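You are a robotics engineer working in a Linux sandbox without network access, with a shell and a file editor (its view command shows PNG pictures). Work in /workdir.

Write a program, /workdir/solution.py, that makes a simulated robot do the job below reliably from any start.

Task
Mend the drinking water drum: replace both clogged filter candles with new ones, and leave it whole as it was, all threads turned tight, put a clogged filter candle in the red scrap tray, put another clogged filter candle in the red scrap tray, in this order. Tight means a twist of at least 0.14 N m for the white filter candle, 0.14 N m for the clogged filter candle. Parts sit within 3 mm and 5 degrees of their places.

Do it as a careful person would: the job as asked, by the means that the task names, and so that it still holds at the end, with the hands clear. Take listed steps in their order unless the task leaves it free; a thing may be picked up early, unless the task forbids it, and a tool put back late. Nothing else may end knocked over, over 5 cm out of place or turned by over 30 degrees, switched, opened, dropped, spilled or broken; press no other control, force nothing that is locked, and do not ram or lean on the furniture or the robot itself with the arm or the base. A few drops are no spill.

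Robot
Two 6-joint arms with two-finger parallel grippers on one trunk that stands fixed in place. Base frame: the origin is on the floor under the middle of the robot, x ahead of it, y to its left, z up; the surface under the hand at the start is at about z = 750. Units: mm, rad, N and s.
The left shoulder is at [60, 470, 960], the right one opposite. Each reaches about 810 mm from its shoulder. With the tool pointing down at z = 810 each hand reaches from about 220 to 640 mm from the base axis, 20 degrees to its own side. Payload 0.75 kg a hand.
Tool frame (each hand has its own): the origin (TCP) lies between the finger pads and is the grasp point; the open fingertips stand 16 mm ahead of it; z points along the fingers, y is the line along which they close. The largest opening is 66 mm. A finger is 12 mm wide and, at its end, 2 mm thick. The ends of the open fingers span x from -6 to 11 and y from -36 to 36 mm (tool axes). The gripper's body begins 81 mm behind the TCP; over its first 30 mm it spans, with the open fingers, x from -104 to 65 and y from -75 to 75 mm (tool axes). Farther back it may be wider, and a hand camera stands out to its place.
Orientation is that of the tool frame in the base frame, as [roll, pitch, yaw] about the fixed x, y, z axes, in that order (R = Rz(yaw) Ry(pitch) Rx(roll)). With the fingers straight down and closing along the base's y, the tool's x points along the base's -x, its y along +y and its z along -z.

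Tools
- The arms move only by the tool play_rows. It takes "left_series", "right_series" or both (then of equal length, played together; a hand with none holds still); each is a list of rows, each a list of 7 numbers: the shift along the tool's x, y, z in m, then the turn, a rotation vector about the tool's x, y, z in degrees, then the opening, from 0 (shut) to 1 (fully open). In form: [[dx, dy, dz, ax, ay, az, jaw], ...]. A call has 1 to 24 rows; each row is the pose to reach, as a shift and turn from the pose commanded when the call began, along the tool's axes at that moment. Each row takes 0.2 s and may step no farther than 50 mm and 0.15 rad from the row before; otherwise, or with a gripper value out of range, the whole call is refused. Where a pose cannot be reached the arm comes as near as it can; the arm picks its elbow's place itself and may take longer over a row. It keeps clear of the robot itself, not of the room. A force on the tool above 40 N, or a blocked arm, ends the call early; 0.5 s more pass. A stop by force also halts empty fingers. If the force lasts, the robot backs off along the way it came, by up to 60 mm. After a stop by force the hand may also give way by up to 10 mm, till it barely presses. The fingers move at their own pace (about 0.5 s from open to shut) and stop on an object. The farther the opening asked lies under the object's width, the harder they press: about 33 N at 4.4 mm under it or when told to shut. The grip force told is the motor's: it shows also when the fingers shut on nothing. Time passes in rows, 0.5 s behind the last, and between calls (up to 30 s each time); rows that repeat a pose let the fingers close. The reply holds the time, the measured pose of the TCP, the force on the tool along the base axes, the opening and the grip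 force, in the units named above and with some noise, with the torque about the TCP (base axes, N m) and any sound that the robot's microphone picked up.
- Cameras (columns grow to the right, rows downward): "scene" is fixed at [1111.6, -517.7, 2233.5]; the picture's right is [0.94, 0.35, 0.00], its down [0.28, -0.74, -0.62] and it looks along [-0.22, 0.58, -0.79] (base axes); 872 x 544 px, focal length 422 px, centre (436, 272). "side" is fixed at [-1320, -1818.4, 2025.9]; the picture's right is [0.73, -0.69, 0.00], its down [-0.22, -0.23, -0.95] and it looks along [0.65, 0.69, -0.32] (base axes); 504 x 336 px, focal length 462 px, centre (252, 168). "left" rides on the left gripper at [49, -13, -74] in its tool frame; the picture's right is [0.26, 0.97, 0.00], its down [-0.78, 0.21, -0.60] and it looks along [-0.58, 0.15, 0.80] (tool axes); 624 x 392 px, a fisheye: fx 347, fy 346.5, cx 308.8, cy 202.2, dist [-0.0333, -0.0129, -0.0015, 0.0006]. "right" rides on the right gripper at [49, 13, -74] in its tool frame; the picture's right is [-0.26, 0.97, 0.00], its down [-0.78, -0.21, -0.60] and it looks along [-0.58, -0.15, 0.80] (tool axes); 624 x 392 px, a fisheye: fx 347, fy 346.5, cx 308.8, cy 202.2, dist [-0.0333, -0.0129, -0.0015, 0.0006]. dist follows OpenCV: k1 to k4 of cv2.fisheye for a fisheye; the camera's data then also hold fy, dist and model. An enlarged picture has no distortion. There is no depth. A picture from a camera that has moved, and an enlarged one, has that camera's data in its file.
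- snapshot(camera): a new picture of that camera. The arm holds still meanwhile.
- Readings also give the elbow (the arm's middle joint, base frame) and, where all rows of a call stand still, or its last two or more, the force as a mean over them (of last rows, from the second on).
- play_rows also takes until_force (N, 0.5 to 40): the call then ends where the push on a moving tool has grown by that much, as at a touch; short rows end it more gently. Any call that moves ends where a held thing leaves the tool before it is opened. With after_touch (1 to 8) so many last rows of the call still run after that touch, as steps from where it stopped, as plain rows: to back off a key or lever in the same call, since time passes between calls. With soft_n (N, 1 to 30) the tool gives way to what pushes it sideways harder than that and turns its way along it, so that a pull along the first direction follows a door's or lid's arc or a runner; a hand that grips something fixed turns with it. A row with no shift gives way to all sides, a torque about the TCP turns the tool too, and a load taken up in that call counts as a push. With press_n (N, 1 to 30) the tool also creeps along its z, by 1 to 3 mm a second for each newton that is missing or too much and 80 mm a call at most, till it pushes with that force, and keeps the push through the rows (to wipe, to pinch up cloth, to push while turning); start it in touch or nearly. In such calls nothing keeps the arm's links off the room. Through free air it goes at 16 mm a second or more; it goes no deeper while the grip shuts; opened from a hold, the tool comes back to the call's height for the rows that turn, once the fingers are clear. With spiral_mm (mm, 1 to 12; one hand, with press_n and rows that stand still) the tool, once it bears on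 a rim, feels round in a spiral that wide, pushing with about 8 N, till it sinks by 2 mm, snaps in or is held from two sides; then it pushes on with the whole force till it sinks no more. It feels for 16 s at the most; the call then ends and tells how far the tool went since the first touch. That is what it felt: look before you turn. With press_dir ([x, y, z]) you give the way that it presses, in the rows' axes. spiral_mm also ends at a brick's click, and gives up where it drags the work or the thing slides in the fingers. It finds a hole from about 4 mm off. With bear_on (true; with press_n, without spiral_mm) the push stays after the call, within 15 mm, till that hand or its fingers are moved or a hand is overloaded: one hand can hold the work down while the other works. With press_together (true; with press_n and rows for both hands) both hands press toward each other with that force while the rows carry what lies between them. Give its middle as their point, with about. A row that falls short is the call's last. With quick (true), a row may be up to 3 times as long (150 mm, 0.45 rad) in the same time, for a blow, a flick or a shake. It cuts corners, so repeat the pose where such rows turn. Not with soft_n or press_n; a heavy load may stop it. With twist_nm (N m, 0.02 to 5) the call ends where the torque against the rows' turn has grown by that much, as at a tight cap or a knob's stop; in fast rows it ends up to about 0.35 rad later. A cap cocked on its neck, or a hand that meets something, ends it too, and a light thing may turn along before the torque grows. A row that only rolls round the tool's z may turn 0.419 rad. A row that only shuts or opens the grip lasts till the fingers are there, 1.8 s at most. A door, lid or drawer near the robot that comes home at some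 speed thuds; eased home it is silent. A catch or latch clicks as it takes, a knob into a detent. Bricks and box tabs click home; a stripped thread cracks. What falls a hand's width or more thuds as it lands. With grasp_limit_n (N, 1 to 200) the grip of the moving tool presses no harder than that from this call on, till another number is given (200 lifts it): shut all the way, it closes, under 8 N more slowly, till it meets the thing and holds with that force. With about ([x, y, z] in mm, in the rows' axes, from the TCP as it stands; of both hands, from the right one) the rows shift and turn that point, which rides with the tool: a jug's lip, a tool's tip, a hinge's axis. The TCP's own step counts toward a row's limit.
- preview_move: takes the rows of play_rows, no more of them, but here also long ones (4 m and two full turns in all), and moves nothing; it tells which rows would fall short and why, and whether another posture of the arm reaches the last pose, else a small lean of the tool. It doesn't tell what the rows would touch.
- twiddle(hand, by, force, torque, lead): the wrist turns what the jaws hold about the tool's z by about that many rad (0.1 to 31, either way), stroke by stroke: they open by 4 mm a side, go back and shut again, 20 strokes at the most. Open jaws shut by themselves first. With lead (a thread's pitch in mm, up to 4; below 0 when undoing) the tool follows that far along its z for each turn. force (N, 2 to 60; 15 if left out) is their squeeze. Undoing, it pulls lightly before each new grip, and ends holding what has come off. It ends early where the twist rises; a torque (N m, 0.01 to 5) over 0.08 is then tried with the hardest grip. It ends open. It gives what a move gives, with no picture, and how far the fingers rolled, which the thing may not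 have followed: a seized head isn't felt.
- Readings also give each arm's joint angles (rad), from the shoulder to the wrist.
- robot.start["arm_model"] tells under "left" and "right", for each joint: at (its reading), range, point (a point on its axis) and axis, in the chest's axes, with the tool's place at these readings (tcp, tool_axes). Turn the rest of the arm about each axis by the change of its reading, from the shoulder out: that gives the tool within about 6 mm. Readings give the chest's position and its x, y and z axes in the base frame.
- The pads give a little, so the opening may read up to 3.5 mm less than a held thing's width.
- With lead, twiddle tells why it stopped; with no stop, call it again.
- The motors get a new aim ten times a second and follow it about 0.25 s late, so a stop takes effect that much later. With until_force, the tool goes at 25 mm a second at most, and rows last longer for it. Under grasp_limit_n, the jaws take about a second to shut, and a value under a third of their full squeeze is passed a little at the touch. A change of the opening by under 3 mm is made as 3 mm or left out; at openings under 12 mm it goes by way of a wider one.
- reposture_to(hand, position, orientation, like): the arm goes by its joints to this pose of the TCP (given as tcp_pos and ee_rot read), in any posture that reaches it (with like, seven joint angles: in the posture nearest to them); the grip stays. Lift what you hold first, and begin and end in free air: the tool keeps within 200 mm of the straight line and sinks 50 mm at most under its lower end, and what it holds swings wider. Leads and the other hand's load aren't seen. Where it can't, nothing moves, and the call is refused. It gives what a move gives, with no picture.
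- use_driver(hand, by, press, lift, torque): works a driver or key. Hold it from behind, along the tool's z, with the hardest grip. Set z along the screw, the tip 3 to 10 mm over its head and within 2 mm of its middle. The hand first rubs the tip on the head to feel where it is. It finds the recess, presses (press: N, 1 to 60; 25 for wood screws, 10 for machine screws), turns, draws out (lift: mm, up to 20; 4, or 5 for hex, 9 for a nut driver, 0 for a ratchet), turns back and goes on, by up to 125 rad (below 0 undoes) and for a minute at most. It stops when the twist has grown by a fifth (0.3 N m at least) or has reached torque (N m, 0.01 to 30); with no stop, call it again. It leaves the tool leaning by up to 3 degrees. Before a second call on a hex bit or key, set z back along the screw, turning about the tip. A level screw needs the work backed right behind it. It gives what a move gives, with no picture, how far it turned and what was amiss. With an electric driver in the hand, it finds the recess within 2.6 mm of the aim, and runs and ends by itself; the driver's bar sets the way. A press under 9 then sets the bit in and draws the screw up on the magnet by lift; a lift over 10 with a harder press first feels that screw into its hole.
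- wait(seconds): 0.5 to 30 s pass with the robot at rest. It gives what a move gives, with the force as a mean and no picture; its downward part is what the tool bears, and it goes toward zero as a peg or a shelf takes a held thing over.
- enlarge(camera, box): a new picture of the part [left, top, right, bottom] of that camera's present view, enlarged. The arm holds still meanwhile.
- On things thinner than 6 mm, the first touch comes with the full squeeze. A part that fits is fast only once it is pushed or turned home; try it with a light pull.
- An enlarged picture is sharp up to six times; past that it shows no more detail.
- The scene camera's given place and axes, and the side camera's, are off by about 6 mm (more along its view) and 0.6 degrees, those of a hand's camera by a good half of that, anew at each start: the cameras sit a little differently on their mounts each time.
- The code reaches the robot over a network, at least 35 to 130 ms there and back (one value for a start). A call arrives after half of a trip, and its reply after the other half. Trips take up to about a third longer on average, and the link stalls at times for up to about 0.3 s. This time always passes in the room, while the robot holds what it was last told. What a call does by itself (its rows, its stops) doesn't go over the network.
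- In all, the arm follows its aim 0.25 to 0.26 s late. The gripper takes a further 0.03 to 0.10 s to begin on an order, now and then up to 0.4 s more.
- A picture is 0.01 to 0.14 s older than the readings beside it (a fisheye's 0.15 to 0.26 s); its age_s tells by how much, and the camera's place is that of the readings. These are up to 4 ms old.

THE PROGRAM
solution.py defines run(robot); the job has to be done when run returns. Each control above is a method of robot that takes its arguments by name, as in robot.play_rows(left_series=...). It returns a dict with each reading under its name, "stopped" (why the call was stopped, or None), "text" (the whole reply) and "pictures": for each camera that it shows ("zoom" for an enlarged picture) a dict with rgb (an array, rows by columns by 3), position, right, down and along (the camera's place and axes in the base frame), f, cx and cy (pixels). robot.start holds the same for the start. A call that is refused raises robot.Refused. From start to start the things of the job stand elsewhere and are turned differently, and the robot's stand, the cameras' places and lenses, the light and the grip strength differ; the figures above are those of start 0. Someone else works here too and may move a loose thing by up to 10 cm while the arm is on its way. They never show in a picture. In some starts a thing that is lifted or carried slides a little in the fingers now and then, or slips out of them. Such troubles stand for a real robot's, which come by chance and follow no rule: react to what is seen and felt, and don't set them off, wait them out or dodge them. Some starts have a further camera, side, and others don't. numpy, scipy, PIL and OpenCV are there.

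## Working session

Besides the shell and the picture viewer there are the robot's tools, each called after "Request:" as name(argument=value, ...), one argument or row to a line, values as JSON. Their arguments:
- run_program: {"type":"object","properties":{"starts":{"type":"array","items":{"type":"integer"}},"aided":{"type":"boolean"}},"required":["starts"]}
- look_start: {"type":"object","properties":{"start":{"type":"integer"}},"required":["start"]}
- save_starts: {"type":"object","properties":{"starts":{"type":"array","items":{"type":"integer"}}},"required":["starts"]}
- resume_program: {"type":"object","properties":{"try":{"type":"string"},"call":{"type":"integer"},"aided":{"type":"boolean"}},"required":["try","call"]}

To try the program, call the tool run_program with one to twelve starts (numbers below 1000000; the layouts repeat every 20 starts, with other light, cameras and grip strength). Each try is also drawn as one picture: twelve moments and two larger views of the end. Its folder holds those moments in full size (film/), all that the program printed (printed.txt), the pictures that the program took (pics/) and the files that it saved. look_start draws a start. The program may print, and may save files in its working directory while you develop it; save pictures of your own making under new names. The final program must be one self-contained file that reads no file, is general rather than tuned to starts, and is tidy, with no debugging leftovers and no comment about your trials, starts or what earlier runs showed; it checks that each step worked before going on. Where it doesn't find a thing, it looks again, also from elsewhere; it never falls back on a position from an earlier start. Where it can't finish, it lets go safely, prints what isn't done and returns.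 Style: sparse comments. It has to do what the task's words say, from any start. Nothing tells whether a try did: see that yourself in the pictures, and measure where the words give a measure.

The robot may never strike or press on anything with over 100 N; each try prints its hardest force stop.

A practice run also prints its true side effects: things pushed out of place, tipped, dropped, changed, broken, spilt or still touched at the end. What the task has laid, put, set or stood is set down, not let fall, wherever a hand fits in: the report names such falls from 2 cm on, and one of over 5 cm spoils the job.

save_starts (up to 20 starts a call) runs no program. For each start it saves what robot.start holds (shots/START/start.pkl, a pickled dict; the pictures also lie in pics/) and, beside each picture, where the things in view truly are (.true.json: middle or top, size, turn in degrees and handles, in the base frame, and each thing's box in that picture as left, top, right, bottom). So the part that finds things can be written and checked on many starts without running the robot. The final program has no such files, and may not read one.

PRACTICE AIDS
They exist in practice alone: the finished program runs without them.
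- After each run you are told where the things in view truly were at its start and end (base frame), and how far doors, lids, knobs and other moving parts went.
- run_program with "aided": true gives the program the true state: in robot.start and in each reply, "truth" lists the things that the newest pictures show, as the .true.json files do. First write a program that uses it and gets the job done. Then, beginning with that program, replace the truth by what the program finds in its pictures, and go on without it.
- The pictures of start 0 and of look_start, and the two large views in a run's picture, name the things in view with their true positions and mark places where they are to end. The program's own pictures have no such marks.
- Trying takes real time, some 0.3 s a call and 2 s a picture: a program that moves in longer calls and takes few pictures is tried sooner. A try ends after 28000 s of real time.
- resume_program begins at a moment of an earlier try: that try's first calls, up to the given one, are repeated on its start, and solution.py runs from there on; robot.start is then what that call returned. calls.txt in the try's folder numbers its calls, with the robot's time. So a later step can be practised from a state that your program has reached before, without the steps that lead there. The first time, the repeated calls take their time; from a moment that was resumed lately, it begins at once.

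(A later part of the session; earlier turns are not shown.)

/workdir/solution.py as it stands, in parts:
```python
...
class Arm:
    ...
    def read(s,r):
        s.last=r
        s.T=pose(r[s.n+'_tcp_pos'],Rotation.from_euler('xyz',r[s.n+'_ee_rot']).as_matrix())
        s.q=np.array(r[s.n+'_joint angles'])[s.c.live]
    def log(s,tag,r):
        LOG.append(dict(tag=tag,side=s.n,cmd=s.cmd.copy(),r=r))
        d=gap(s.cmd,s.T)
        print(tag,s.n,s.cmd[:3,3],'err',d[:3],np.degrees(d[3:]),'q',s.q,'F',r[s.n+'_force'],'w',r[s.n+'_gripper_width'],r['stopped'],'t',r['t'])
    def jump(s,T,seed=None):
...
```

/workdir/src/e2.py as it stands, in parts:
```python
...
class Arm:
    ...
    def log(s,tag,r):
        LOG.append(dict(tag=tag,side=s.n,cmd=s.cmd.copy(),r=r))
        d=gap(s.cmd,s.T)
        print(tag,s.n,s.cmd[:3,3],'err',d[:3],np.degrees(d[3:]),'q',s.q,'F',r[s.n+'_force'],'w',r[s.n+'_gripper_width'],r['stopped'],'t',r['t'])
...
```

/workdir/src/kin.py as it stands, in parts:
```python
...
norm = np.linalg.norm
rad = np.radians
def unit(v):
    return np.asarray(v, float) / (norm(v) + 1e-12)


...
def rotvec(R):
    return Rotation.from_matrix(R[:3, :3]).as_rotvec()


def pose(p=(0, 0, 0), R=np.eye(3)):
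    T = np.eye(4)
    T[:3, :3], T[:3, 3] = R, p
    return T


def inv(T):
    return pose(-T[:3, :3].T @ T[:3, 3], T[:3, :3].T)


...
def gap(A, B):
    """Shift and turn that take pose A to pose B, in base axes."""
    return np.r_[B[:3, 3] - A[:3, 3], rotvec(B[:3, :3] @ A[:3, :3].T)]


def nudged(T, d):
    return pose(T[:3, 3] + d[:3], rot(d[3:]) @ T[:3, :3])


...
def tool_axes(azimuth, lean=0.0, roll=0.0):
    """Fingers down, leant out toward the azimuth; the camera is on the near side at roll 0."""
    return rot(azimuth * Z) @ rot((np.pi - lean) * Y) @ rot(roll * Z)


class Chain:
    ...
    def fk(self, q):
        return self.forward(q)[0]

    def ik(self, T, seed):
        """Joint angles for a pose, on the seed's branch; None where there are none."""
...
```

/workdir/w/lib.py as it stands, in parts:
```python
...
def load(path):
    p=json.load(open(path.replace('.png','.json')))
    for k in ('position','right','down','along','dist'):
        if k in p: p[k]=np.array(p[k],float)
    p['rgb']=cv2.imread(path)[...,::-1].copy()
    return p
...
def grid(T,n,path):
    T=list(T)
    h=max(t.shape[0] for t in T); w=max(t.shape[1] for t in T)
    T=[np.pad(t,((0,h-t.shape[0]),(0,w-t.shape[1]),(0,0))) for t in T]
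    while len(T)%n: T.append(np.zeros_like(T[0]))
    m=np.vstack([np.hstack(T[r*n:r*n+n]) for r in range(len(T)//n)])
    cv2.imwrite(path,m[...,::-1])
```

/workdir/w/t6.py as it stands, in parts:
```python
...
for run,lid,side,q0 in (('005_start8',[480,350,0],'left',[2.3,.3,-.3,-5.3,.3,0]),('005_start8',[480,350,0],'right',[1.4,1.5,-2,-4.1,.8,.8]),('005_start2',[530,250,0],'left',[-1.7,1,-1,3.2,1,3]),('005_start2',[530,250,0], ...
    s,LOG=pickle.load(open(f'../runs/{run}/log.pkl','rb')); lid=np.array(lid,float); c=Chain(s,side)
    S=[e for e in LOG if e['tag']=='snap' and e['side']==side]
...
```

```bash
cd /workdir
cat > src/arm.py <<'E'


class Trouble(Exception):
    pass


class Arm:
    """One arm, moved by its true pose: the readings corrected by the joints' offsets."""

    def __init__(self, robot, side):
        self.robot, self.side = robot, side
        self.chain = Chain(robot.start, side)
        self.offset = np.zeros(6)
        self.jaw = 1.0
        # How far each joint comes to rest from its command, after rising and after falling.
        self.lag = rad([[-0.25, 0.4, -0.3, -0.15, -0.2, -0.3], [0.25, 1.9, 0.8, 0.15, 0.3, 0.3]])
        self.read(robot.start)
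        self.command = self.q.copy()

    def read(self, reply):
        self.reply = reply
        self.q = np.array(reply[self.side + '_joint angles'])[self.chain.live]
        self.width = reply[self.side + '_gripper_width']
        return reply

    @property
    def T(self):
        return self.chain.fk(self.q + self.offset)

    def azimuth(self, p):
        d = np.asarray(p) - self.chain.shoulder
        return np.arctan2(d[1], d[0])

    def solve(self, T, seed=None):
        q = self.chain.ik(T, (self.q if seed is None else seed) + self.offset)
        return None if q is None else q - self.offset

    def line(self, goal, step):
        """Joint angles along the straight way to a pose."""
        start = self.T
        d = gap(start, goal)
        n = int(max(1, np.ceil(norm(d[:3]) / step), np.ceil(norm(d[3:]) / 0.13)))
        path = [self.q]
        for k in range(1, n + 1):
            path.append(self.solve(nudged(start, d * k / n), path[-1]))
            if path[-1] is None:
                raise Trouble(f'the {self.side} hand cannot reach {goal[:3, 3].round()}')
        return path[1:]

    def play(self, commands, **options):
        """Plays joint commands as rows."""
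        fine = [self.command]
        for q in commands:
            last = fine[-1]
            d = gap(self.chain.fk(last), self.chain.fk(q))
            rolling = abs(q - last)[:5].max() < 1e-9
            n = int(max(1, np.ceil(norm(d[:3]) / 45), np.ceil(norm(d[3:]) / (0.41 if rolling else 0.14))))
            fine += [last + (q - last) * k / n for k in range(1, n + 1)]
        for i in range(1, len(fine), 24):
            base, rows, turn = inv(self.chain.fk(self.command)), [], np.zeros(3)
            for q in fine[i:i + 24]:
                D = base @ self.chain.fk(q)
                v = rotvec(D)
                turn = min((v + k * 2 * np.pi * unit(v) for k in (0, -1, 1)), key=lambda w: norm(w - turn))
                rows.append([*map(float, D[:3, 3] / 1000), *map(float, np.degrees(turn)), self.jaw])
            before = self.q - self.command
            reply = self.read(self.robot.play_rows(**{self.side + '_series': rows}, **options))
            self.command = q
            if reply['stopped'] or 'press_n' in options:
                self.command = self.q - (0 if 'measured one' in (reply['stopped'] or '') else before)
            if reply['stopped']:
                break
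        return reply

    def follow(self, path, learn=True, **options):
        """Follows joint angles, each joint led by what its friction holds it back."""
        lag, last, way, commands = self.q - self.command, self.q.copy(), np.zeros(6), []
        first = self.q.copy()
        for q in path:
            moves = abs(q - last) > 0.0012
            way = np.where(moves, np.sign(q - last), way)
            lag = np.where(moves, np.where(way > 0, *self.lag), lag)
            last = np.where(moves, q, last)
            commands.append(np.clip(last - lag, *(self.chain.limits + [0.01, -0.01]).T))
        reply = self.play(commands + commands[-1:], **options)
        if learn and not reply['stopped'] and not options:
            self.learn(first, way)
        return reply

    def learn(self, first, way):
        lag = self.q - self.command
        for j in np.flatnonzero(way):
            side = int(way[j] < 0)
            moved = (self.q[j] - first[j]) * way[j] > 0.001
            self.lag[side, j] = lag[j] if moved else lag[j] - way[j] * 0.001
            self.lag[1 - side, j] = (min if side else max)(self.lag[1 - side, j], self.lag[side, j])

    def move(self, goal, step=25.0, within=None, **options):
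        """Goes straight to a pose, and corrects till it is within so many mm."""
        reply = self.follow(self.line(goal, step), **options)
        for _ in range(4 if within else 0):
            d = gap(self.T, goal)
            if reply['stopped'] or (norm(d[:3]) < within and norm(d[3:]) < within * 0.008):
                break
            reply = self.follow(self.line(goal, step))
        return reply

    def jump(self, q):
        """Goes to a posture by its joints, through free air."""
        command = q - np.where(q > self.q, *self.lag)
        T = self.chain.fk(command)
        like = np.zeros(7)
        like[self.chain.live] = command
        reply = self.read(self.robot.reposture_to(
            hand=self.side, position=T[:3, 3].tolist(), like=like.tolist(),
            orientation=Rotation.from_matrix(T[:3, :3]).as_euler('xyz').tolist()))
        self.command = command
        return reply

    def grip(self, jaw, **options):
        self.jaw = jaw
        return self.play([self.command] * 2, **options)
E
cat > src/dev.py <<'E'

import pickle, time, os, sys, traceback
np.set_printoptions(precision=2,suppress=True,linewidth=200)
LOG=[]; OUT=open('log.txt','w'); ARMS={}
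def say(*a):
    print(*a,file=OUT,flush=True)
class Spy:
    def __init__(s,r): s.r=r; s.start=r.start; s.Refused=r.Refused; s.n=0; s.t=0
    def __getattr__(s,name):
        def call(**kw):
            try: r=getattr(s.r,name)(**kw)
            except s.Refused as e:
                say('REFUSED',name,e); raise
            s.n+=1; s.t=r.get('t',s.t)
            LOG.append(dict(n=s.n,name=name,kw=kw,r=r,arms={k:(a.q.copy(),a.command.copy(),a.offset.copy()) for k,a in ARMS.items()}))
            side=kw.get('hand') or ('left' if 'left_series' in kw else 'right' if 'right_series' in kw else None)
            if side and side+'_tcp_pos' in r:
                extra=[l for l in r['text'].split('\n') if not l.startswith(('t:','left_','right_','chest','left joints','right joints'))]
                say(f'#{s.n} t{s.t} {name[:4]} {side[0]}',len(kw.get(side+'_series',[])),{k:v for k,v in kw.items() if k not in('hand','left_series','right_series','position','orientation','like')} or '',r[side+'_tcp_pos'],'q',np.array(r[side+'_joint angles'])[[0,1,3,4,5,6]],'F',r[side+'_force'],'M',r[side+'_ft_torque'],'w',r[side+'_gripper_width'],*extra)
            else: say(f'#{s.n}',name,kw.get('camera',''),r['text'] if name=='preview_move' else '')
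            return r
        return call
def zoom(robot,P,h,cam='scene'):
    p=robot.start['pictures'][cam]
    d=np.asarray(P,float)-p['position']; z=d@p['along']; c=np.array([p['cx']+p['f']*(d@p['right'])/z, p['cy']+p['f']*(d@p['down'])/z])
    h=h*p['f']/z; H,W=p['rgb'].shape[:2]
    return robot.enlarge(camera=cam,box=[int(max(0,c[0]-h*1.6)),int(max(0,c[1]-h)),int(min(W,c[0]+h*1.6)),int(min(c[1]+h,H))])
def thing(r,name): return [np.array(o['centre']) for o in r['truth'] if o['name']==name]
def tell(r,*names):
    say('   truth',[(o['name'][:7],o['centre'],o['yaw'],o['tilt']) for o in r.get('truth',[]) if any(n in o['name'] for n in names)])
def run(robot):
    try: main(Spy(robot))
    except Exception:
        say(traceback.format_exc()); print(traceback.format_exc()[-600:])
    finally: pickle.dump((robot.start,LOG),open('log.pkl','wb'))
E
cat > src/m3.py <<'E'
def main(robot):
    L=Arm(robot,'left'); R=Arm(robot,'right'); ARMS.update(left=L,right=R)
    L.offset=rad([2.32,.79,-1.24,-5.19,1.01,.1]); R.offset=rad([1.53,1.01,-.79,-4.44,.21,.88])
    D=np.array([480,350,0.])
    def snap(*n):
        r=robot.snapshot(camera='left'); tell(r,*n); say('   T',L.T[:3,3],L.T[:3,2])
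    def mv(T,**k):
        L.move(T,**k); d=gap(L.T,T); say('   err',d[:3],np.degrees(d[3:]),'lag',np.degrees(L.lag).round(1).tolist())
    park=D+[170,170,0]
    A=tool_axes(L.azimuth((D+park)/2),rad(22))
    K=pose(D+[0,0,946]-9*A[:,2],A)
    up=lambda T,z: nudged(T,np.r_[0,0,z,0,0,0])
    mv(up(K,70),step=40); mv(up(K,30),within=1); snap('lid')
    mv(K,step=10,within=1); snap('lid'); L.grip(0); snap('lid')
    mv(up(K,35),step=10); snap('lid')
    P=pose(K[:3,3]+park-D,A)
    mv(up(P,35)); snap('lid'); mv(up(P,-135)); snap('lid'); mv(up(P,-156),step=6,learn=False); snap('lid'); L.grip(1); mv(up(P,-110)); snap('lid'); mv(up(P,60))
    A=tool_axes(L.azimuth(D))
    mv(pose(D+[0,0,1020]+70*A[:,0],A),step=40); snap('lid','clog')
    c=D+[0,50,912]; G=pose(c-[0,0,24],tool_axes(L.azimuth(c)))
    mv(up(G,60),within=1); snap('clog')
    mv(G,step=12,within=1); snap('clog'); L.grip(0); snap('clog')
    zoom(robot,c+[0,0,60],170)
    r=L.read(robot.twiddle(hand='left',by=-3.0,lead=-1.5)); snap('clog','drum')
    r=L.read(robot.twiddle(hand='left',by=-25.0,lead=-1.5)); snap('clog','drum')
E
cat src/kin.py src/arm.py src/dev.py src/m3.py > solution.py
```

```text
(no output)
```

Request:
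run_program(
  starts=[8],
  aided=true,
)

```text
start 8: the program ran to its end; ended at 179 s after 48 calls; force stops 0; side effects: wf drum was pushed out of place; picture: runs/006_start8/film.png
truly, at the start (base frame, mm): drum lid middle [480.0, 350.0, 930.0], turned -90.0 degrees; white filter candle middle [385.0, -95.0, 826.0], turned -90.0 degrees; white filter candle middle [385.0, -185.0, 826.0], turned -90.0 degrees; scrap top [523.0, -135.0, 763.0], turned -90.0 degrees; filter drum middle [480.0, 350.0, 838.0], turned -90.0 degrees; red scrap tray middle [523.0, -135.0, 786.0], turned -90.0 degrees
truly, at the end (base frame, mm): drum lid middle [679.0, 579.0, 780.0], turned -98.0 degrees; white filter candle middle [385.0, -95.0, 826.0], turned -90.0 degrees; white filter candle middle [385.0, -185.0, 826.0], turned -90.0 degrees; clogged filter candle middle [474.0, 399.0, 849.0], turned 60.0 degrees; clogged filter candle middle [528.0, 483.0, 849.0], turned 57.0 degrees; scrap top [523.0, -135.0, 763.0], turned -90.0 degrees; filter drum middle [501.0, 441.0, 838.0], turned 57.0 degrees; filter board middle [615.0, 150.0, 762.0], turned -90.0 degrees; red scrap tray middle [523.0, -135.0, 786.0], turned -90.0 degrees; filter leaflet middle [796.0, 144.0, 892.0], turned -90.0 degrees
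```

```bash
cd /workdir; cut -c1-420 runs/006_start8/log.txt
```

```text
#1 t2.3 play l 7  [474.2, 354.3, 1029.2] q [ 0.28 -0.01  1.74 -0.01  1.01  0.28] F [-1.9, -1.2, 3.3] M [-0.02, -0.14, -0.01] w 65.9
   err [-0.09 -0.7  -6.34] [0.66 0.96 0.13] lag [[-0.2, -0.4, -0.2, 0.3, -0.2, -0.3], [-0.1, 1.9, 0.8, 0.3, -0.1, -0.2]]
#2 t3.5 play l 3  [474.3, 354.5, 983.9] q [ 0.28  0.04  1.83 -0.02  0.9   0.29] F [3.3, -0.1, 6.7] M [0.05, 0.33, 0.03] w 65.9
#3 t4.4 play l 2  [473.6, 353.4, 984.6] q [ 0.29  0.03  1.84 -0.04  0.89  0.33] F [14.5, -3.1, 2.1] M [-0.01, 0.27, 0.01] w 65.9
#4 t5.4 play l 2  [474.1, 353.0, 985.1] q [ 0.29  0.03  1.84 -0.03  0.89  0.31] F [-13.1, 3.1, -3.3] M [0.09, 0.02, 0.01] w 65.9
#5 t6.6 play l 2  [472.8, 354.4, 982.1] q [ 0.28  0.03  1.84 -0.03  0.89  0.31] F [2.0, -0.6, 5.3] M [-0.09, -0.04, 0.02] w 65.9
#6 t7.6 play l 2  [473.9, 354.5, 982.7] q [ 0.28  0.03  1.84 -0.03  0.89  0.3 ] F [-11.3, 2.0, -1.4] M [0.16, 0.3, 0.04] w 65.9
   err [-0.37 -0.14  0.01] [-0.09  0.09  0.17] lag [[-0.2, -0.5, -0.3, 0.2, -0.2, -0.1], [0.1, 1.6, 0.6, 0.3, 0.1, -0.1]]
#7 snapshot left 
   truth [('drum li', [480.0, 350.0, 930.0], -90.0, 0)]
   T [477.01 350.37 984.34] [ 0.38 -0.03 -0.93]
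#8 t9.0 play l 4  [472.1, 355.6, 954.2] q [ 0.28  0.06  1.91 -0.03  0.8   0.31] F [2.3, -0.6, 7.3] M [0.04, 0.35, 0.04] w 65.9
#9 t10.0 play l 2  [473.9, 355.8, 951.6] q [ 0.28  0.07  1.9  -0.04  0.79  0.33] F [-12.9, 4.4, -1.5] M [-0.02, 0.28, -0.01] w 65.9
#10 t11.0 play l 2  [473.1, 354.4, 956.2] q [ 0.29  0.06  1.9  -0.05  0.8   0.33] F [0.4, -0.2, -8.9] M [0.05, 0.02, 0.02] w 65.9
#11 t12.0 play l 2  [473.7, 355.5, 955.6] q [ 0.28  0.06  1.9  -0.03  0.8   0.32] F [0.0, -0.3, 6.4] M [0.22, 0.34, 0.01] w 65.9
#12 t12.9 play l 2  [473.8, 355.4, 953.4] q [ 0.28  0.07  1.91 -0.03  0.79  0.32] F [2.5, -2.4, 7.0] M [0.13, 0.33, 0.02] w 65.9
   err [ 0.21 -0.05  0.53] [0.27 0.   0.02] lag [[-0.2, -0.8, -0.2, 0.6, 0.3, -1.0], [0.0, 1.4, 0.6, 1.0, 0.4, -0.2]]
#13 snapshot left 
   truth [('drum li', [480.0, 350.0, 930.0], -90.0, 0)]
   T [476.43 350.29 953.81] [ 0.37 -0.03 -0.93]
#14 t14.7 play l 2  [473.7, 355.7, 952.7] q [ 0.28  0.07  1.91 -0.04  0.79  0.33] F [-5.0, 2.1, 4.0] M [-0.51, -0.17, -0.13] w 30.8
#15 snapshot left 
   truth [('drum li', [480.0, 352.0, 930.0], -90.0, 0)]
   T [476.55 350.39 953.93] [ 0.38 -0.03 -0.93]
#16 t16.4 play l 5  [473.2, 355.0, 986.5] q [ 0.28  0.03  1.83 -0.03  0.91  0.31] F [-0.5, -1.0, -11.5] M [-0.05, -0.29, 0.01] w 31.1
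   err [ 0.69 -0.94  2.09] [-0.17 -0.27 -0.25] lag [[-0.2, -0.8, -0.2, 0.4, 0.3, -1.0], [0.0, 1.5, 0.8, 1.0, 0.4, 0.1]]
#17 snapshot left 
   truth [('drum li', [480.0, 352.0, 964.0], -90.0, 0)]
   T [475.95 351.17 987.26] [ 0.37 -0.02 -0.93]
#18 t19.3 play l 11  [645.2, 527.2, 985.0] q [-0.15  0.58  1.03  0.16  1.16 -0.2 ] F [-24.8, -3.8, -7.9] M [0.13, -0.27, 0.08] w 31.1
   err [-0.13  0.42  8.41] [ 0.08 -0.56  0.24] lag [[-0.2, -0.2, -0.2, 0.5, -0.2, -1.0], [0.0, 1.5, 1.3, 1.0, 0.4, -0.2]]
#19 snapshot left 
   truth [('drum li', [651.0, 522.0, 961.0], -90.0, 0)]
   T [646.76 519.81 980.93] [ 0.36 -0.03 -0.93]
#20 t21.6 play l 8  [643.3, 531.4, 822.1] q [-0.15  0.73  1.32  0.2   0.72 -0.25] F [3.9, 1.9, 4.3] M [-0.14, 0.32, -0.04] w 30.5
   err [1.35 1.55 1.51] [ 0.34 -0.47  0.33] lag [[-0.2, -0.1, -0.3, 1.0, -0.2, -1.0], [0.0, 1.5, 1.3, 1.0, 0.9, -0.7]]
#21 snapshot left 
   truth [('drum li', [650.0, 522.0, 798.0], -87.0, 1)]
   T [645.28 518.68 817.83] [ 0.37 -0.03 -0.93]
#22 t23.3 play l 5  [646.5, 533.8, 804.3] q [-0.15  0.76  1.32  0.19  0.66 -0.24] F [4.9, 1.1, 7.6] M [-0.48, 0.41, -0.23] w 30.5
   err [-2.12 -0.46 -2.57] [ 0.04  0.64 -0.5 ] lag [[-0.2, -0.1, -0.3, 1.0, -0.2, -1.0], [0.0, 1.5, 1.3, 1.0, 0.9, -0.7]]
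#23 snapshot left 
   truth [('drum li', [654.0, 524.0, 781.0], -86.0, 0)]
   T [648.76 520.69 800.91] [ 0.38 -0.02 -0.92]
#24 t24.5 play l 2  [645.7, 535.0, 801.8] q [-0.15  0.77  1.33  0.19  0.65 -0.24] F [-1.5, 0.0, 4.2] M [-0.1, 0.09, 0.03] w 65.9
#25 t25.9 play l 4  [645.7, 532.5, 843.0] q [-0.15  0.71  1.29  0.18  0.77 -0.22] F [-2.4, -1.5, -8.7] M [-0.01, -0.32, 0.06] w 65.9
   err [-1.07 -1.32  4.96] [ 0.22 -0.46 -0.61] lag [[-0.2, -0.1, -0.3, 1.0, 0.1, -0.4], [0.0, 2.4, 0.5, 1.0, 0.9, -0.4]]
#26 snapshot left 
   truth [('drum li', [654.0, 524.0, 780.0], -85.0, 0)]
   T [647.71 521.55 839.39] [ 0.37 -0.03 -0.93]
#27 t28.2 play l 8  [644.6, 528.6, 1017.6] q [-0.15  0.57  0.94  0.16  1.25 -0.18] F [-24.9, -3.3, -9.0] M [0.07, -0.27, 0.1] w 65.9
   err [ 0.61 -1.55  0.74] [-0.04 -0.1  -0.37] lag [[-0.4, -0.2, -0.3, 0.8, 0.0, -0.1], [0.0, 2.4, 0.8, 0.8, 0.9, -0.1]]
#28 t30.6 play l 9  [408.2, 369.8, 1024.5] q [ 0.24 -0.01  1.7   0.08  1.42 -0.01] F [16.9, -3.3, 2.6] M [-0.17, -0.36, 0.0] w 65.9
   err [ 1.42 -2.62 -5.6 ] [0.02 1.45 0.46] lag [[-0.5, -0.2, 0.4, 0.4, -0.6, -0.7], [0.0, 0.9, 0.8, 0.8, 0.9, -0.1]]
#29 snapshot left 
   truth [('drum li', [654.0, 524.0, 780.0], -85.0, 0), ('clogged', [480.0, 400.0, 849.0], -90.0, 0), ('clogged', [480.0, 300.0, 849.0], -90.0, 0)]
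   T [ 411.28  371.88 1025.6 ] [ 0.03 -0.   -1.  ]
#30 t32.5 play l 6  [479.9, 399.3, 950.9] q [0.13 0.25 1.61 0.09 1.26 0.  ] F [-17.2, 1.4, -2.1] M [0.03, 0.27, -0.03] w 65.9
#31 t33.5 play l 2  [477.4, 400.4, 950.6] q [0.12 0.26 1.61 0.09 1.27 0.  ] F [-4.1, -0.1, 1.2] M [0.05, -0.32, 0.01] w 65.9
#32 t34.5 play l 2  [478.7, 401.1, 947.7] q [0.12 0.26 1.61 0.09 1.26 0.  ] F [-4.4, 1.1, 3.1] M [-0.06, 0.34, -0.02] w 65.9
#33 t35.5 play l 2  [479.2, 401.1, 947.2] q [ 0.12  0.26  1.61  0.09  1.26 -0.01] F [12.0, -2.4, 0.1] M [-0.03, -0.05, 0.03] w 65.9
#34 t36.5 play l 2  [476.8, 401.1, 947.3] q [ 0.12  0.26  1.61  0.09  1.27 -0.01] F [8.8, -1.4, -4.0] M [0.05, -0.37, -0.05] w 65.9
   err [ 0.71 -0.49  0.99] [-0.03 -0.31  0.08] lag [[-0.5, -0.5, 0.1, 0.4, -0.2, -0.5], [0.1, 1.3, 0.7, 0.8, 0.3, -0.0]]
#35 snapshot left 
   truth [('clogged', [480.0, 400.0, 849.0], -90.0, 0), ('clogged', [480.0, 300.0, 849.0], -90.0, 0)]
   T [479.29 400.49 947.01] [-0.01  0.   -1.  ]
#36 t38.4 play l 6  [479.5, 401.1, 892.4] q [ 0.12  0.33  1.71  0.1   1.09 -0.  ] F [3.3, -1.2, 7.2] M [0.08, 0.33, -0.03] w 65.9
#37 t39.3 play l 2  [478.2, 400.0, 888.4] q [0.13 0.33 1.71 0.09 1.09 0.  ] F [3.0, 1.1, 6.9] M [-0.06, 0.33, -0.02] w 65.9
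#38 t40.3 play l 2  [476.6, 400.0, 888.4] q [ 0.13  0.33  1.71  0.09  1.09 -0.01] F [8.0, -1.7, -3.6] M [0.18, -0.22, -0.06] w 65.9
#39 t41.3 play l 2  [477.8, 399.8, 888.7] q [ 0.12  0.33  1.71  0.1   1.09 -0.  ] F [13.5, -3.8, -2.9] M [0.13, 0.34, -0.11] w 65.9
#40 t42.3 play l 2  [478.7, 400.7, 889.1] q [0.12 0.33 1.71 0.09 1.09 0.01] F [1.8, -2.8, -5.4] M [0.03, 0.32, 0.07] w 65.6
   err [-0.84  0.3  -0.45] [ 0.22  0.23 -0.69] lag [[-0.1, -0.7, -0.1, 0.7, -0.2, -0.5], [0.2, 1.4, 0.7, 0.9, 0.1, -0.2]]
#41 snapshot left 
   truth [('clogged', [480.0, 400.0, 849.0], -90.0, 0), ('clogged', [480.0, 300.0, 849.0], -90.0, 0)]
   T [480.84 399.7  888.45] [ 0. -0. -1.]
#42 t44.1 play l 2  [478.9, 401.9, 889.5] q [0.12 0.33 1.71 0.09 1.09 0.01] F [1.8, -1.5, -3.2] M [-0.11, 0.2, 0.09] w 45.6
#43 snapshot left 
   truth [('clogged', [480.0, 402.0, 849.0], -90.0, 0), ('clogged', [480.0, 302.0, 849.0], -90.0, 0)]
   T [480.92 400.23 888.45] [ 0. -0. -1.]
#44 enlarge scene 
#45 t117.5 twid l 0 {'by': -3.0, 'lead': -1.5} [482.3, 403.5, 878.8] q [0.12 0.35 1.72 0.1  1.04 3.06] F [-3.0, 0.4, -0.7] M [-0.01, -0.2, -0.02] w 65.9 fingers rolled: -2.723 strokes: 5
#46 snapshot left 
   truth [('drum li', [679.0, 579.0, 780.0], -98.0, 0), ('clogged', [476.0, 402.0, 849.0], 62.0, 0), ('clogged', [529.0, 488.0, 849.0], 59.0, 0), ('filter ', [503.0, 445.0, 838.0], 59.0, 0)]
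   T [484.84 401.74 877.98] [ 0.02 -0.01 -1.  ]
#47 t178.9 twid l 0 {'by': -25.0, 'lead': -1.5} [485.2, 400.0, 870.8] q [0.11 0.37 1.72 0.13 1.03 2.58] F [-1.2, 1.3, 3.9] M [-0.02, -0.16, -0.03] w 65.9 fingers rolled: -0.052 strokes: 3
#48 snapshot left 
   truth [('drum li', [679.0, 579.0, 780.0], -98.0, 0), ('clogged', [474.0, 399.0, 849.0], 60.0, 0), ('clogged', [528.0, 483.0, 849.0], 57.0, 0), ('filter ', [501.0, 441.0, 838.0], 57.0, 0)]
   T [486.73 397.96 869.27] [ 0.01 -0.03 -1.  ]
```

```bash
cd /workdir/w; ls ../runs/006_start8/pics | grep png | tr '\n' ' '; cat > g.py <<'E'
import sys
from lib import *
d=glob.glob(f'../runs/{sys.argv[1]}*')[0]
s,LOG=pickle.load(open(d+'/log.pkl','rb'))
sc=float(sys.argv[3]); want=[int(a) for a in sys.argv[4:]]
T=[]
for e in LOG:
    if e['r'].get('pictures') and (not want or e['n'] in want):
        for c,p in e['r']['pictures'].items():
            im=p['rgb']; k=sc*624/im.shape[1]
            im=cv2.resize(im,None,fx=k,fy=k,interpolation=cv2.INTER_AREA if k<1 else cv2.INTER_CUBIC); cv2.putText(im,f"{e['n']}{c[0]}",(5,18),0,0.6,(0,255,0),2); T.append(im)
grid(T,int(sys.argv[2]),'o.png')
E
python3 g.py 006 3 0.8 7 15 17 19 26 29 35 43 44
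```

```text
000_left.png 000_right.png 000_scene.png 000_side.png 008_left.png 015_left.png 017_left.png 020_left.png 022_left.png 025_left.png 027_left.png 030_left.png 034_left.png 041_left.png 048_left.png 050_left.png 051_zoom.png 054_left.png 057_left.png 
```

View /workdir/w/o.png

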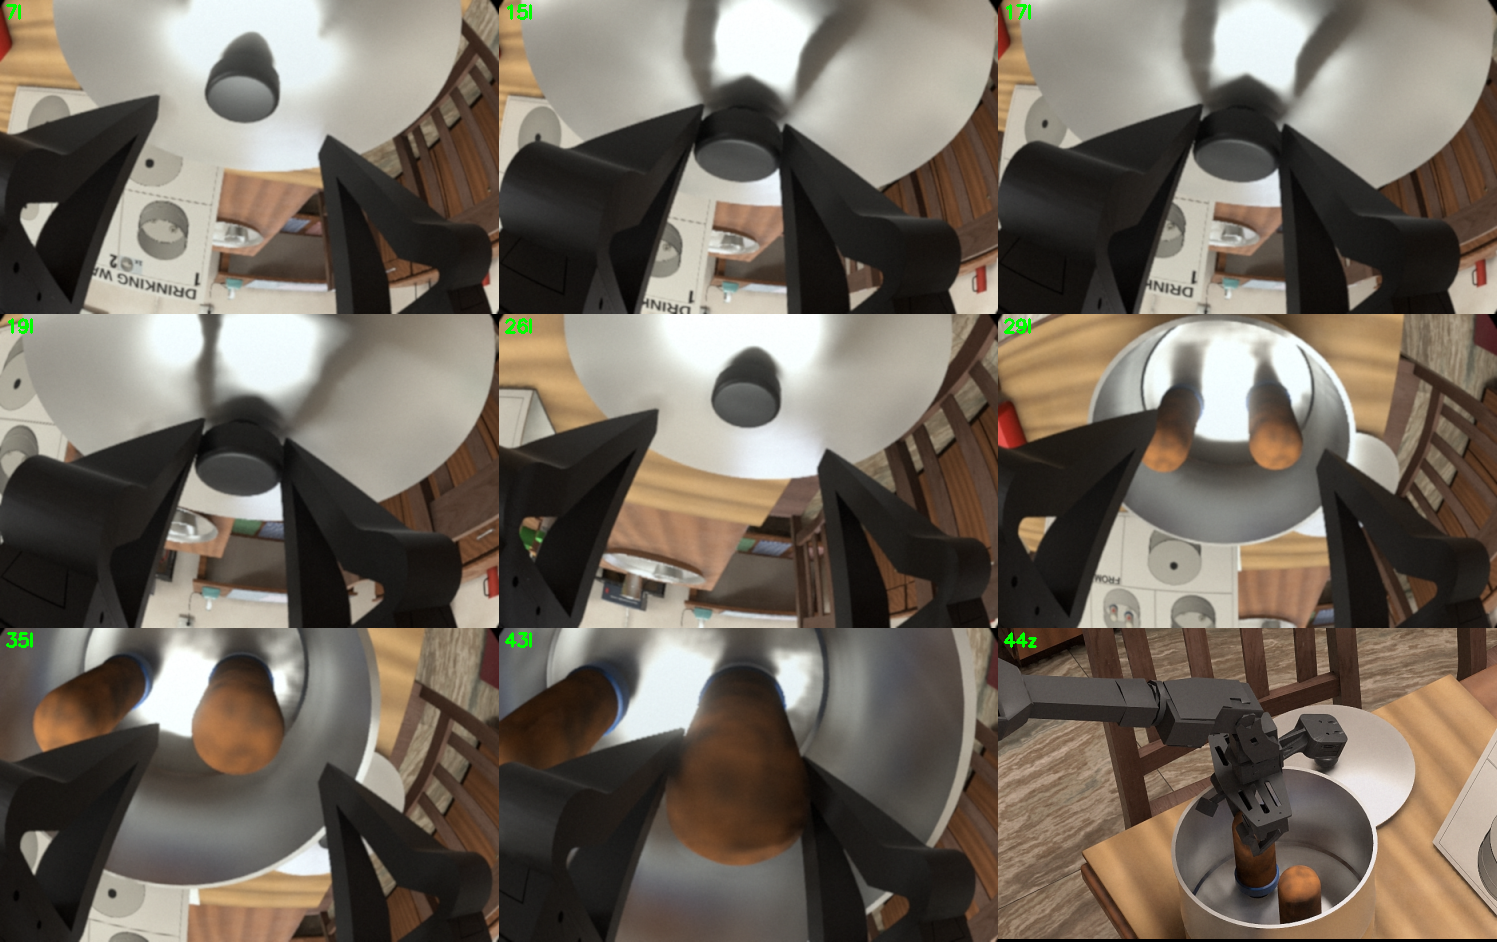

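```bash
cd /workdir; cat >> src/dev.py <<'E'
def resumed(robot,run,call):
    s,log=pickle.load(open(f'/workdir/runs/{run}/log.pkl','rb'))
    st=dict(s); 
    for e in log[:call]: st.update({k:v for k,v in e['r'].items() if k not in('pictures',)})
    robot.start=st; robot.n=call; LOG.extend(log[:call])
    L=Arm(robot,'left'); R=Arm(robot,'right'); ARMS.update(left=L,right=R)
    for a in (L,R):
        a.q,a.command,a.offset=log[call]['arms'][a.side]
        for e in log[:call]:
            if a.side+'_series' in e['kw']: a.jaw=e['kw'][a.side+'_series'][-1][6]
    return L,R
E
cat > src/m4.py <<'E'
def main(robot):
    say(list(robot.start))
    L,R=resumed(robot,'006_start8',42)
    def snap(*n):
        r=robot.snapshot(camera='left'); tell(r,*n); say('   T',L.T[:3,3],L.T[:3,2])
    def roll(deg,step=20,hold=0,**k):
        n=int(max(1,np.ceil(abs(deg)/step)))
        return L.read(robot.play_rows(left_series=[[0,0,0,0,0,deg*min(i,n)/n,L.jaw] for i in range(1,n+1+hold)],**k))
    roll(0,hold=3,press_n=15); snap('clog','r drum')
    for d in (-10,-20,-30,-100):
        roll(d,step=10,press_n=15); snap('clog','r drum')
    L.jaw=0.9; roll(0); roll(325); snap('clog','r drum')
    for k in range(4):
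        L.jaw=0; roll(0); roll(-325); snap('clog','r drum')
        if k<3: L.jaw=0.9; roll(0); roll(325)
E
cat src/kin.py src/arm.py src/dev.py src/m4.py > solution.py
```

```text
(no output)
```

Request:
resume_program(
  try="006_start8",
  call=42,
  aided=true,
)

```text
start 8: the program ran to its end; ended at 94 s after 31 calls; force stops 0; side effects: wf old0 is still touched; picture: runs/007_start8/film.png
truly, at the start (base frame, mm): drum lid middle [480.0, 350.0, 930.0], turned -90.0 degrees; white filter candle middle [385.0, -95.0, 826.0], turned -90.0 degrees; white filter candle middle [385.0, -185.0, 826.0], turned -90.0 degrees; scrap top [523.0, -135.0, 763.0], turned -90.0 degrees; filter drum middle [480.0, 350.0, 838.0], turned -90.0 degrees; red scrap tray middle [523.0, -135.0, 786.0], turned -90.0 degrees
truly, at the end (base frame, mm): drum lid middle [654.0, 524.0, 780.0], turned -85.0 degrees; white filter candle middle [385.0, -95.0, 826.0], turned -90.0 degrees; white filter candle middle [385.0, -185.0, 826.0], turned -90.0 degrees; clogged filter candle middle [486.0, 404.0, 856.0], turned -75.0 degrees; clogged filter candle middle [489.0, 304.0, 849.0], turned -88.0 degrees; scrap top [523.0, -135.0, 763.0], turned -90.0 degrees; filter drum middle [487.0, 354.0, 838.0], turned -88.0 degrees; filter board middle [615.0, 150.0, 762.0], turned -90.0 degrees; red scrap tray middle [523.0, -135.0, 786.0], turned -90.0 degrees; filter leaflet middle [796.0, 144.0, 892.0], turned -90.0 degrees
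```

```bash
cd /workdir; cut -c1-420 runs/007*/log.txt | sed 's/clogged/c/g'
```

```text
['stopped', 'text', 't', 'left_tcp_pos', 'left_ee_rot', 'left_force', 'left_mean force', 'left_ft_torque', 'left_gripper_width', 'left_gripper_force', 'left_joint angles', 'left_elbow', 'right_tcp_pos', 'right_ee_rot', 'right_force', 'right_mean force', 'right_ft_torque', 'right_gripper_width', 'right_gripper_force', 'right_joint angles', 'right_elbow', "left joints allow a turn about the tool's z of", 'chest positio
#43 t45.5 play l 4 {'press_n': 15} [485.0, 402.0, 888.9] q [ 0.12  0.33  1.72  0.09  1.04 -0.01] F [4.7, -0.2, 16.8] M [0.12, 0.66, -0.14] w 45.6
#44 snapshot left 
   truth [('c', [486.0, 401.0, 849.0], -91.0, 0), ('c', [485.0, 301.0, 849.0], -91.0, 0), ('filter ', [485.0, 351.0, 838.0], -91.0, 0)]
   T [487.2  400.53 887.83] [ 0.04 -0.01 -1.  ]
#45 t46.4 play l 1 {'press_n': 15} [485.0, 401.8, 888.7] q [0.12 0.33 1.72 0.09 1.04 0.15] F [4.0, -0.5, 18.9] M [0.51, 0.65, -0.29] w 45.6
#46 snapshot left 
   truth [('c', [486.0, 401.0, 849.0], -82.0, 0), ('c', [485.0, 301.0, 849.0], -91.0, 0), ('filter ', [486.0, 351.0, 838.0], -91.0, 0)]
   T [487.54 400.13 887.85] [ 0.05 -0.   -1.  ]
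#47 t47.4 play l 2 {'press_n': 15} [485.3, 401.5, 888.4] q [0.13 0.33 1.72 0.09 1.03 0.51] F [0.6, -0.7, 17.9] M [0.83, 0.49, -0.19] w 45.6
#48 snapshot left 
   truth [('c', [486.0, 401.0, 849.0], -61.0, 0), ('c', [485.0, 301.0, 849.0], -91.0, 0), ('filter ', [486.0, 351.0, 838.0], -91.0, 0)]
   T [487.45 399.28 887.5 ] [ 0.05 -0.   -1.  ]
#49 t48.7 play l 3 {'press_n': 15} [485.4, 401.1, 888.1] q [0.13 0.33 1.73 0.09 1.03 1.04] F [-2.8, 0.6, 18.8] M [0.62, 1.19, -0.16] w 45.9
#50 snapshot left 
   truth [('c', [487.0, 401.0, 849.0], -30.0, 0), ('c', [485.0, 301.0, 849.0], -91.0, 0), ('filter ', [486.0, 351.0, 838.0], -91.0, 0)]
   T [487.69 398.81 886.99] [ 0.05 -0.   -1.  ]
#51 t51.3 play l 10 {'press_n': 15} [487.6, 401.6, 887.4] q [0.12 0.33 1.73 0.09 1.01 2.78] F [2.1, 0.4, 25.3] M [0.21, 0.66, -0.19] w 45.6
#52 snapshot left 
   truth [('c', [487.0, 401.0, 849.0], 71.0, 0), ('c', [485.0, 301.0, 849.0], -91.0, 0), ('filter ', [486.0, 351.0, 838.0], -91.0, 0)]
   T [489.64 399.59 886.06] [ 0.06 -0.01 -1.  ]
#53 t52.4 play l 1  [487.0, 400.9, 877.5] q [0.12 0.35 1.74 0.09 1.   2.78] F [2.8, -1.9, 6.8] M [0.25, 0.31, -0.09] w 59.4
#54 t56.4 play l 17  [486.1, 401.0, 874.6] q [ 0.12  0.35  1.74  0.09  1.   -2.87] F [3.1, 1.4, 4.2] M [-0.1, 0.22, 0.02] w 59.7
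#55 snapshot left 
   truth [('c', [488.0, 404.0, 849.0], 70.0, 0), ('c', [484.0, 304.0, 849.0], -92.0, 0), ('filter ', [486.0, 354.0, 838.0], -92.0, 0)]
   T [488.45 399.07 873.02] [ 0.05 -0.01 -1.  ]
#56 t57.9 play l 1  [486.2, 402.6, 874.1] q [ 0.12  0.35  1.74  0.09  1.   -2.88] F [1.5, 0.1, 5.2] M [0.46, 0.26, -0.01] w 45.9
#57 t61.9 play l 17  [485.1, 404.3, 873.7] q [0.12 0.35 1.74 0.09 1.   2.77] F [3.8, 0.4, 8.2] M [0.57, 0.16, -0.07] w 46.2
#58 snapshot left 
   truth [('c', [487.0, 403.0, 851.0], 33.0, 0), ('c', [484.0, 303.0, 849.0], -91.0, 0), ('filter ', [486.0, 353.0, 838.0], -91.0, 0)]
   T [487.15 401.92 872.69] [ 0.04 -0.   -1.  ]
#59 t62.9 play l 1  [485.2, 402.6, 873.7] q [0.12 0.35 1.74 0.09 1.   2.79] F [-5.9, 0.9, 1.0] M [-0.03, -0.28, 0.01] w 59.1
#60 t66.9 play l 17  [485.4, 401.7, 872.8] q [ 0.13  0.35  1.74  0.09  1.   -2.87] F [-1.3, -0.4, 1.5] M [0.01, -0.13, -0.01] w 59.1
#61 t68.4 play l 1  [485.2, 402.7, 872.8] q [ 0.12  0.35  1.74  0.09  1.   -2.88] F [-4.6, 0.9, 0.6] M [0.24, -0.42, 0.02] w 46.2
#62 t72.6 play l 17  [484.4, 404.9, 872.5] q [0.12 0.35 1.74 0.08 1.   2.78] F [-1.3, 1.8, 4.5] M [0.67, 0.05, -0.07] w 45.9
#63 snapshot left 
   truth [('c', [486.0, 404.0, 853.0], -1.0, 0), ('c', [485.0, 304.0, 849.0], -91.0, 0), ('filter ', [486.0, 354.0, 838.0], -91.0, 0)]
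   T [487.14 402.96 871.83] [ 0.04  0.   -1.  ]
#64 t73.4 play l 1  [484.1, 402.7, 872.5] q [0.12 0.35 1.74 0.09 1.   2.79] F [-1.7, 0.2, 3.5] M [0.06, 0.27, -0.11] w 59.1
#65 t77.6 play l 17  [484.5, 401.7, 872.0] q [ 0.12  0.35  1.74  0.09  1.   -2.87] F [-7.0, 1.2, 0.5] M [-0.05, -0.29, 0.04] w 59.1
#66 t79.1 play l 1  [484.9, 403.0, 872.0] q [ 0.12  0.35  1.74  0.09  1.   -2.88] F [-4.2, -0.8, 3.9] M [0.7, 0.12, -0.01] w 45.6
#67 t83.0 play l 17  [483.9, 406.5, 872.1] q [0.12 0.35 1.74 0.08 1.01 2.78] F [-4.1, 2.2, 4.4] M [0.37, -0.23, 0.01] w 45.6
#68 snapshot left 
   truth [('c', [486.0, 405.0, 854.0], -39.0, 0), ('c', [487.0, 305.0, 849.0], -89.0, 0), ('filter ', [487.0, 355.0, 838.0], -89.0, 0)]
   T [486.22 404.08 871.36] [ 0.03  0.   -1.  ]
#69 t84.1 play l 1  [484.8, 403.3, 872.3] q [0.12 0.35 1.74 0.09 1.   2.79] F [3.8, 0.3, 1.9] M [-0.04, 0.26, 0.0] w 59.7
#70 t88.1 play l 17  [484.1, 402.2, 872.0] q [ 0.12  0.35  1.74  0.09  1.   -2.88] F [-2.4, 0.2, 3.1] M [0.05, 0.22, -0.01] w 59.7
#71 t89.6 play l 1  [484.7, 403.2, 872.0] q [ 0.12  0.35  1.74  0.09  1.   -2.88] F [-5.6, 0.3, 2.9] M [0.51, -0.01, 0.01] w 46.2
#72 t93.6 play l 17  [484.2, 405.4, 872.1] q [0.12 0.35 1.74 0.08 1.01 2.77] F [4.2, 0.9, 7.6] M [0.36, 0.48, -0.16] w 46.2
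#73 snapshot left 
   truth [('c', [486.0, 404.0, 856.0], -75.0, 0), ('c', [489.0, 304.0, 849.0], -88.0, 0), ('filter ', [487.0, 354.0, 838.0], -88.0, 0)]
   T [486.82 403.11 871.64] [ 0.03  0.   -1.  ]
```

```bash
cd /workdir
cat > src/m4.py <<'E'
def main(robot):
    L,R=resumed(robot,'007_start8',72)
    def snap(*n):
        r=robot.snapshot(camera='left'); tell(r,*n); say('   T',L.T[:3,3],L.T[:3,2]); return r
    def roll(deg,step=23,hold=0,**k):
        n=int(max(1,np.ceil(abs(deg)/step)))
        return L.read(robot.play_rows(left_series=[[0,0,0,0,0,deg*min(i,n)/n,L.jaw] for i in range(1,n+1+hold)],**k))
    up=lambda T,z: nudged(T,np.r_[0,0,z,0,0,0])
    L.jaw=0.95; roll(0)
    L.command=L.q-rad([0,.3,0,0,0,0]); L.lag=rad([[-0.25, 0.3, -0.3, -0.15, -0.2, -0.3], [0.25, 1.9, 0.8, 0.15, 0.3, 0.3]])
    c=np.array([486,404,912+7.]); G=pose(c-[0,0,26],tool_axes(L.azimuth(c),0,-2.8))
    L.move(up(L.T,70)); q=L.solve(up(G,50)); q[5]=-2.8; L.jump(q); G=up(L.T,0); G=pose(c-[0,0,26],tool_axes(L.azimuth(c),0,2.8))
    L.move(up(G,30)); L.move(G,step=12,within=1); L.grip(0); snap('clog','r drum')
    for k in range(5):
        L.command[5]+=rad(60); roll(-60); 
        T=L.T; L.move(up(T,5),learn=False); r=snap('clog','r drum')
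        cs=sorted(thing(r,'clogged filter candle'),key=lambda p:-p[1])
        if thing(r,'filter drum')[0][2]<838.5 and cs[0][2]>860: break
        L.move(T,learn=False)
    else: return
    T=L.T; A=tool_axes(L.azimuth(c))
    L.move(up(T,22)); snap('clog')
    q=L.q.copy(); q[5]=0; L.follow([q]); snap('clog'); T=L.T
    for dx in (20,35):
        L.move(pose(T[:3,3]+dx*T[:3,0],T[:3,:3]),within=2); snap('clog')
    L.move(up(L.T,50)); snap('clog'); zoom(robot,c-[0,0,60],120)
    L.move(up(L.T,90)); snap('clog'); zoom(robot,c+[0,0,90],140)
E
cat src/kin.py src/arm.py src/dev.py src/m4.py > solution.py
```

```text
(no output)
```

Request:
resume_program(
  try="007_start8",
  call=72,
  aided=true,
)

```text
start 8: the program ran to its end; ended at 120 s after 29 calls; force stops 0; side effects: wf old0 is still touched; picture: runs/008_start8/film.png
truly, at the start (base frame, mm): drum lid middle [480.0, 350.0, 930.0], turned -90.0 degrees; white filter candle middle [385.0, -95.0, 826.0], turned -90.0 degrees; white filter candle middle [385.0, -185.0, 826.0], turned -90.0 degrees; scrap top [523.0, -135.0, 763.0], turned -90.0 degrees; filter drum middle [480.0, 350.0, 838.0], turned -90.0 degrees; red scrap tray middle [523.0, -135.0, 786.0], turned -90.0 degrees
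truly, at the end (base frame, mm): drum lid middle [654.0, 524.0, 780.0], turned -85.0 degrees; white filter candle middle [385.0, -95.0, 826.0], turned -90.0 degrees; white filter candle middle [385.0, -185.0, 826.0], turned -90.0 degrees; clogged filter candle middle [446.0, 411.0, 934.0], turned 85.0 degrees; clogged filter candle middle [487.0, 306.0, 849.0], turned -88.0 degrees; scrap top [523.0, -135.0, 763.0], turned -90.0 degrees; filter drum middle [485.0, 356.0, 838.0], turned -88.0 degrees; filter board middle [615.0, 150.0, 762.0], turned -90.0 degrees; red scrap tray middle [523.0, -135.0, 786.0], turned -90.0 degrees
Traceback (most recent call last):
  File "solution.py", line 245, in run
    try: main(Spy(robot))
         ~~~~^^^^^^^^^^^^
  File "solution.py", line 285, in main
    L.move(up(L.T,50)); snap('clog'); zoom(robot,c-[0,0,60],120)
                                      ~~~~^^^^^^^^^^^^^^^^^^^^^^
  File "solution.py", line 237, in zoom
    p=robot.start['pictures'][cam]
      ~~~~~~~~~~~~~~~~~~~~~~~^^^^^
KeyError: 'scene'
```

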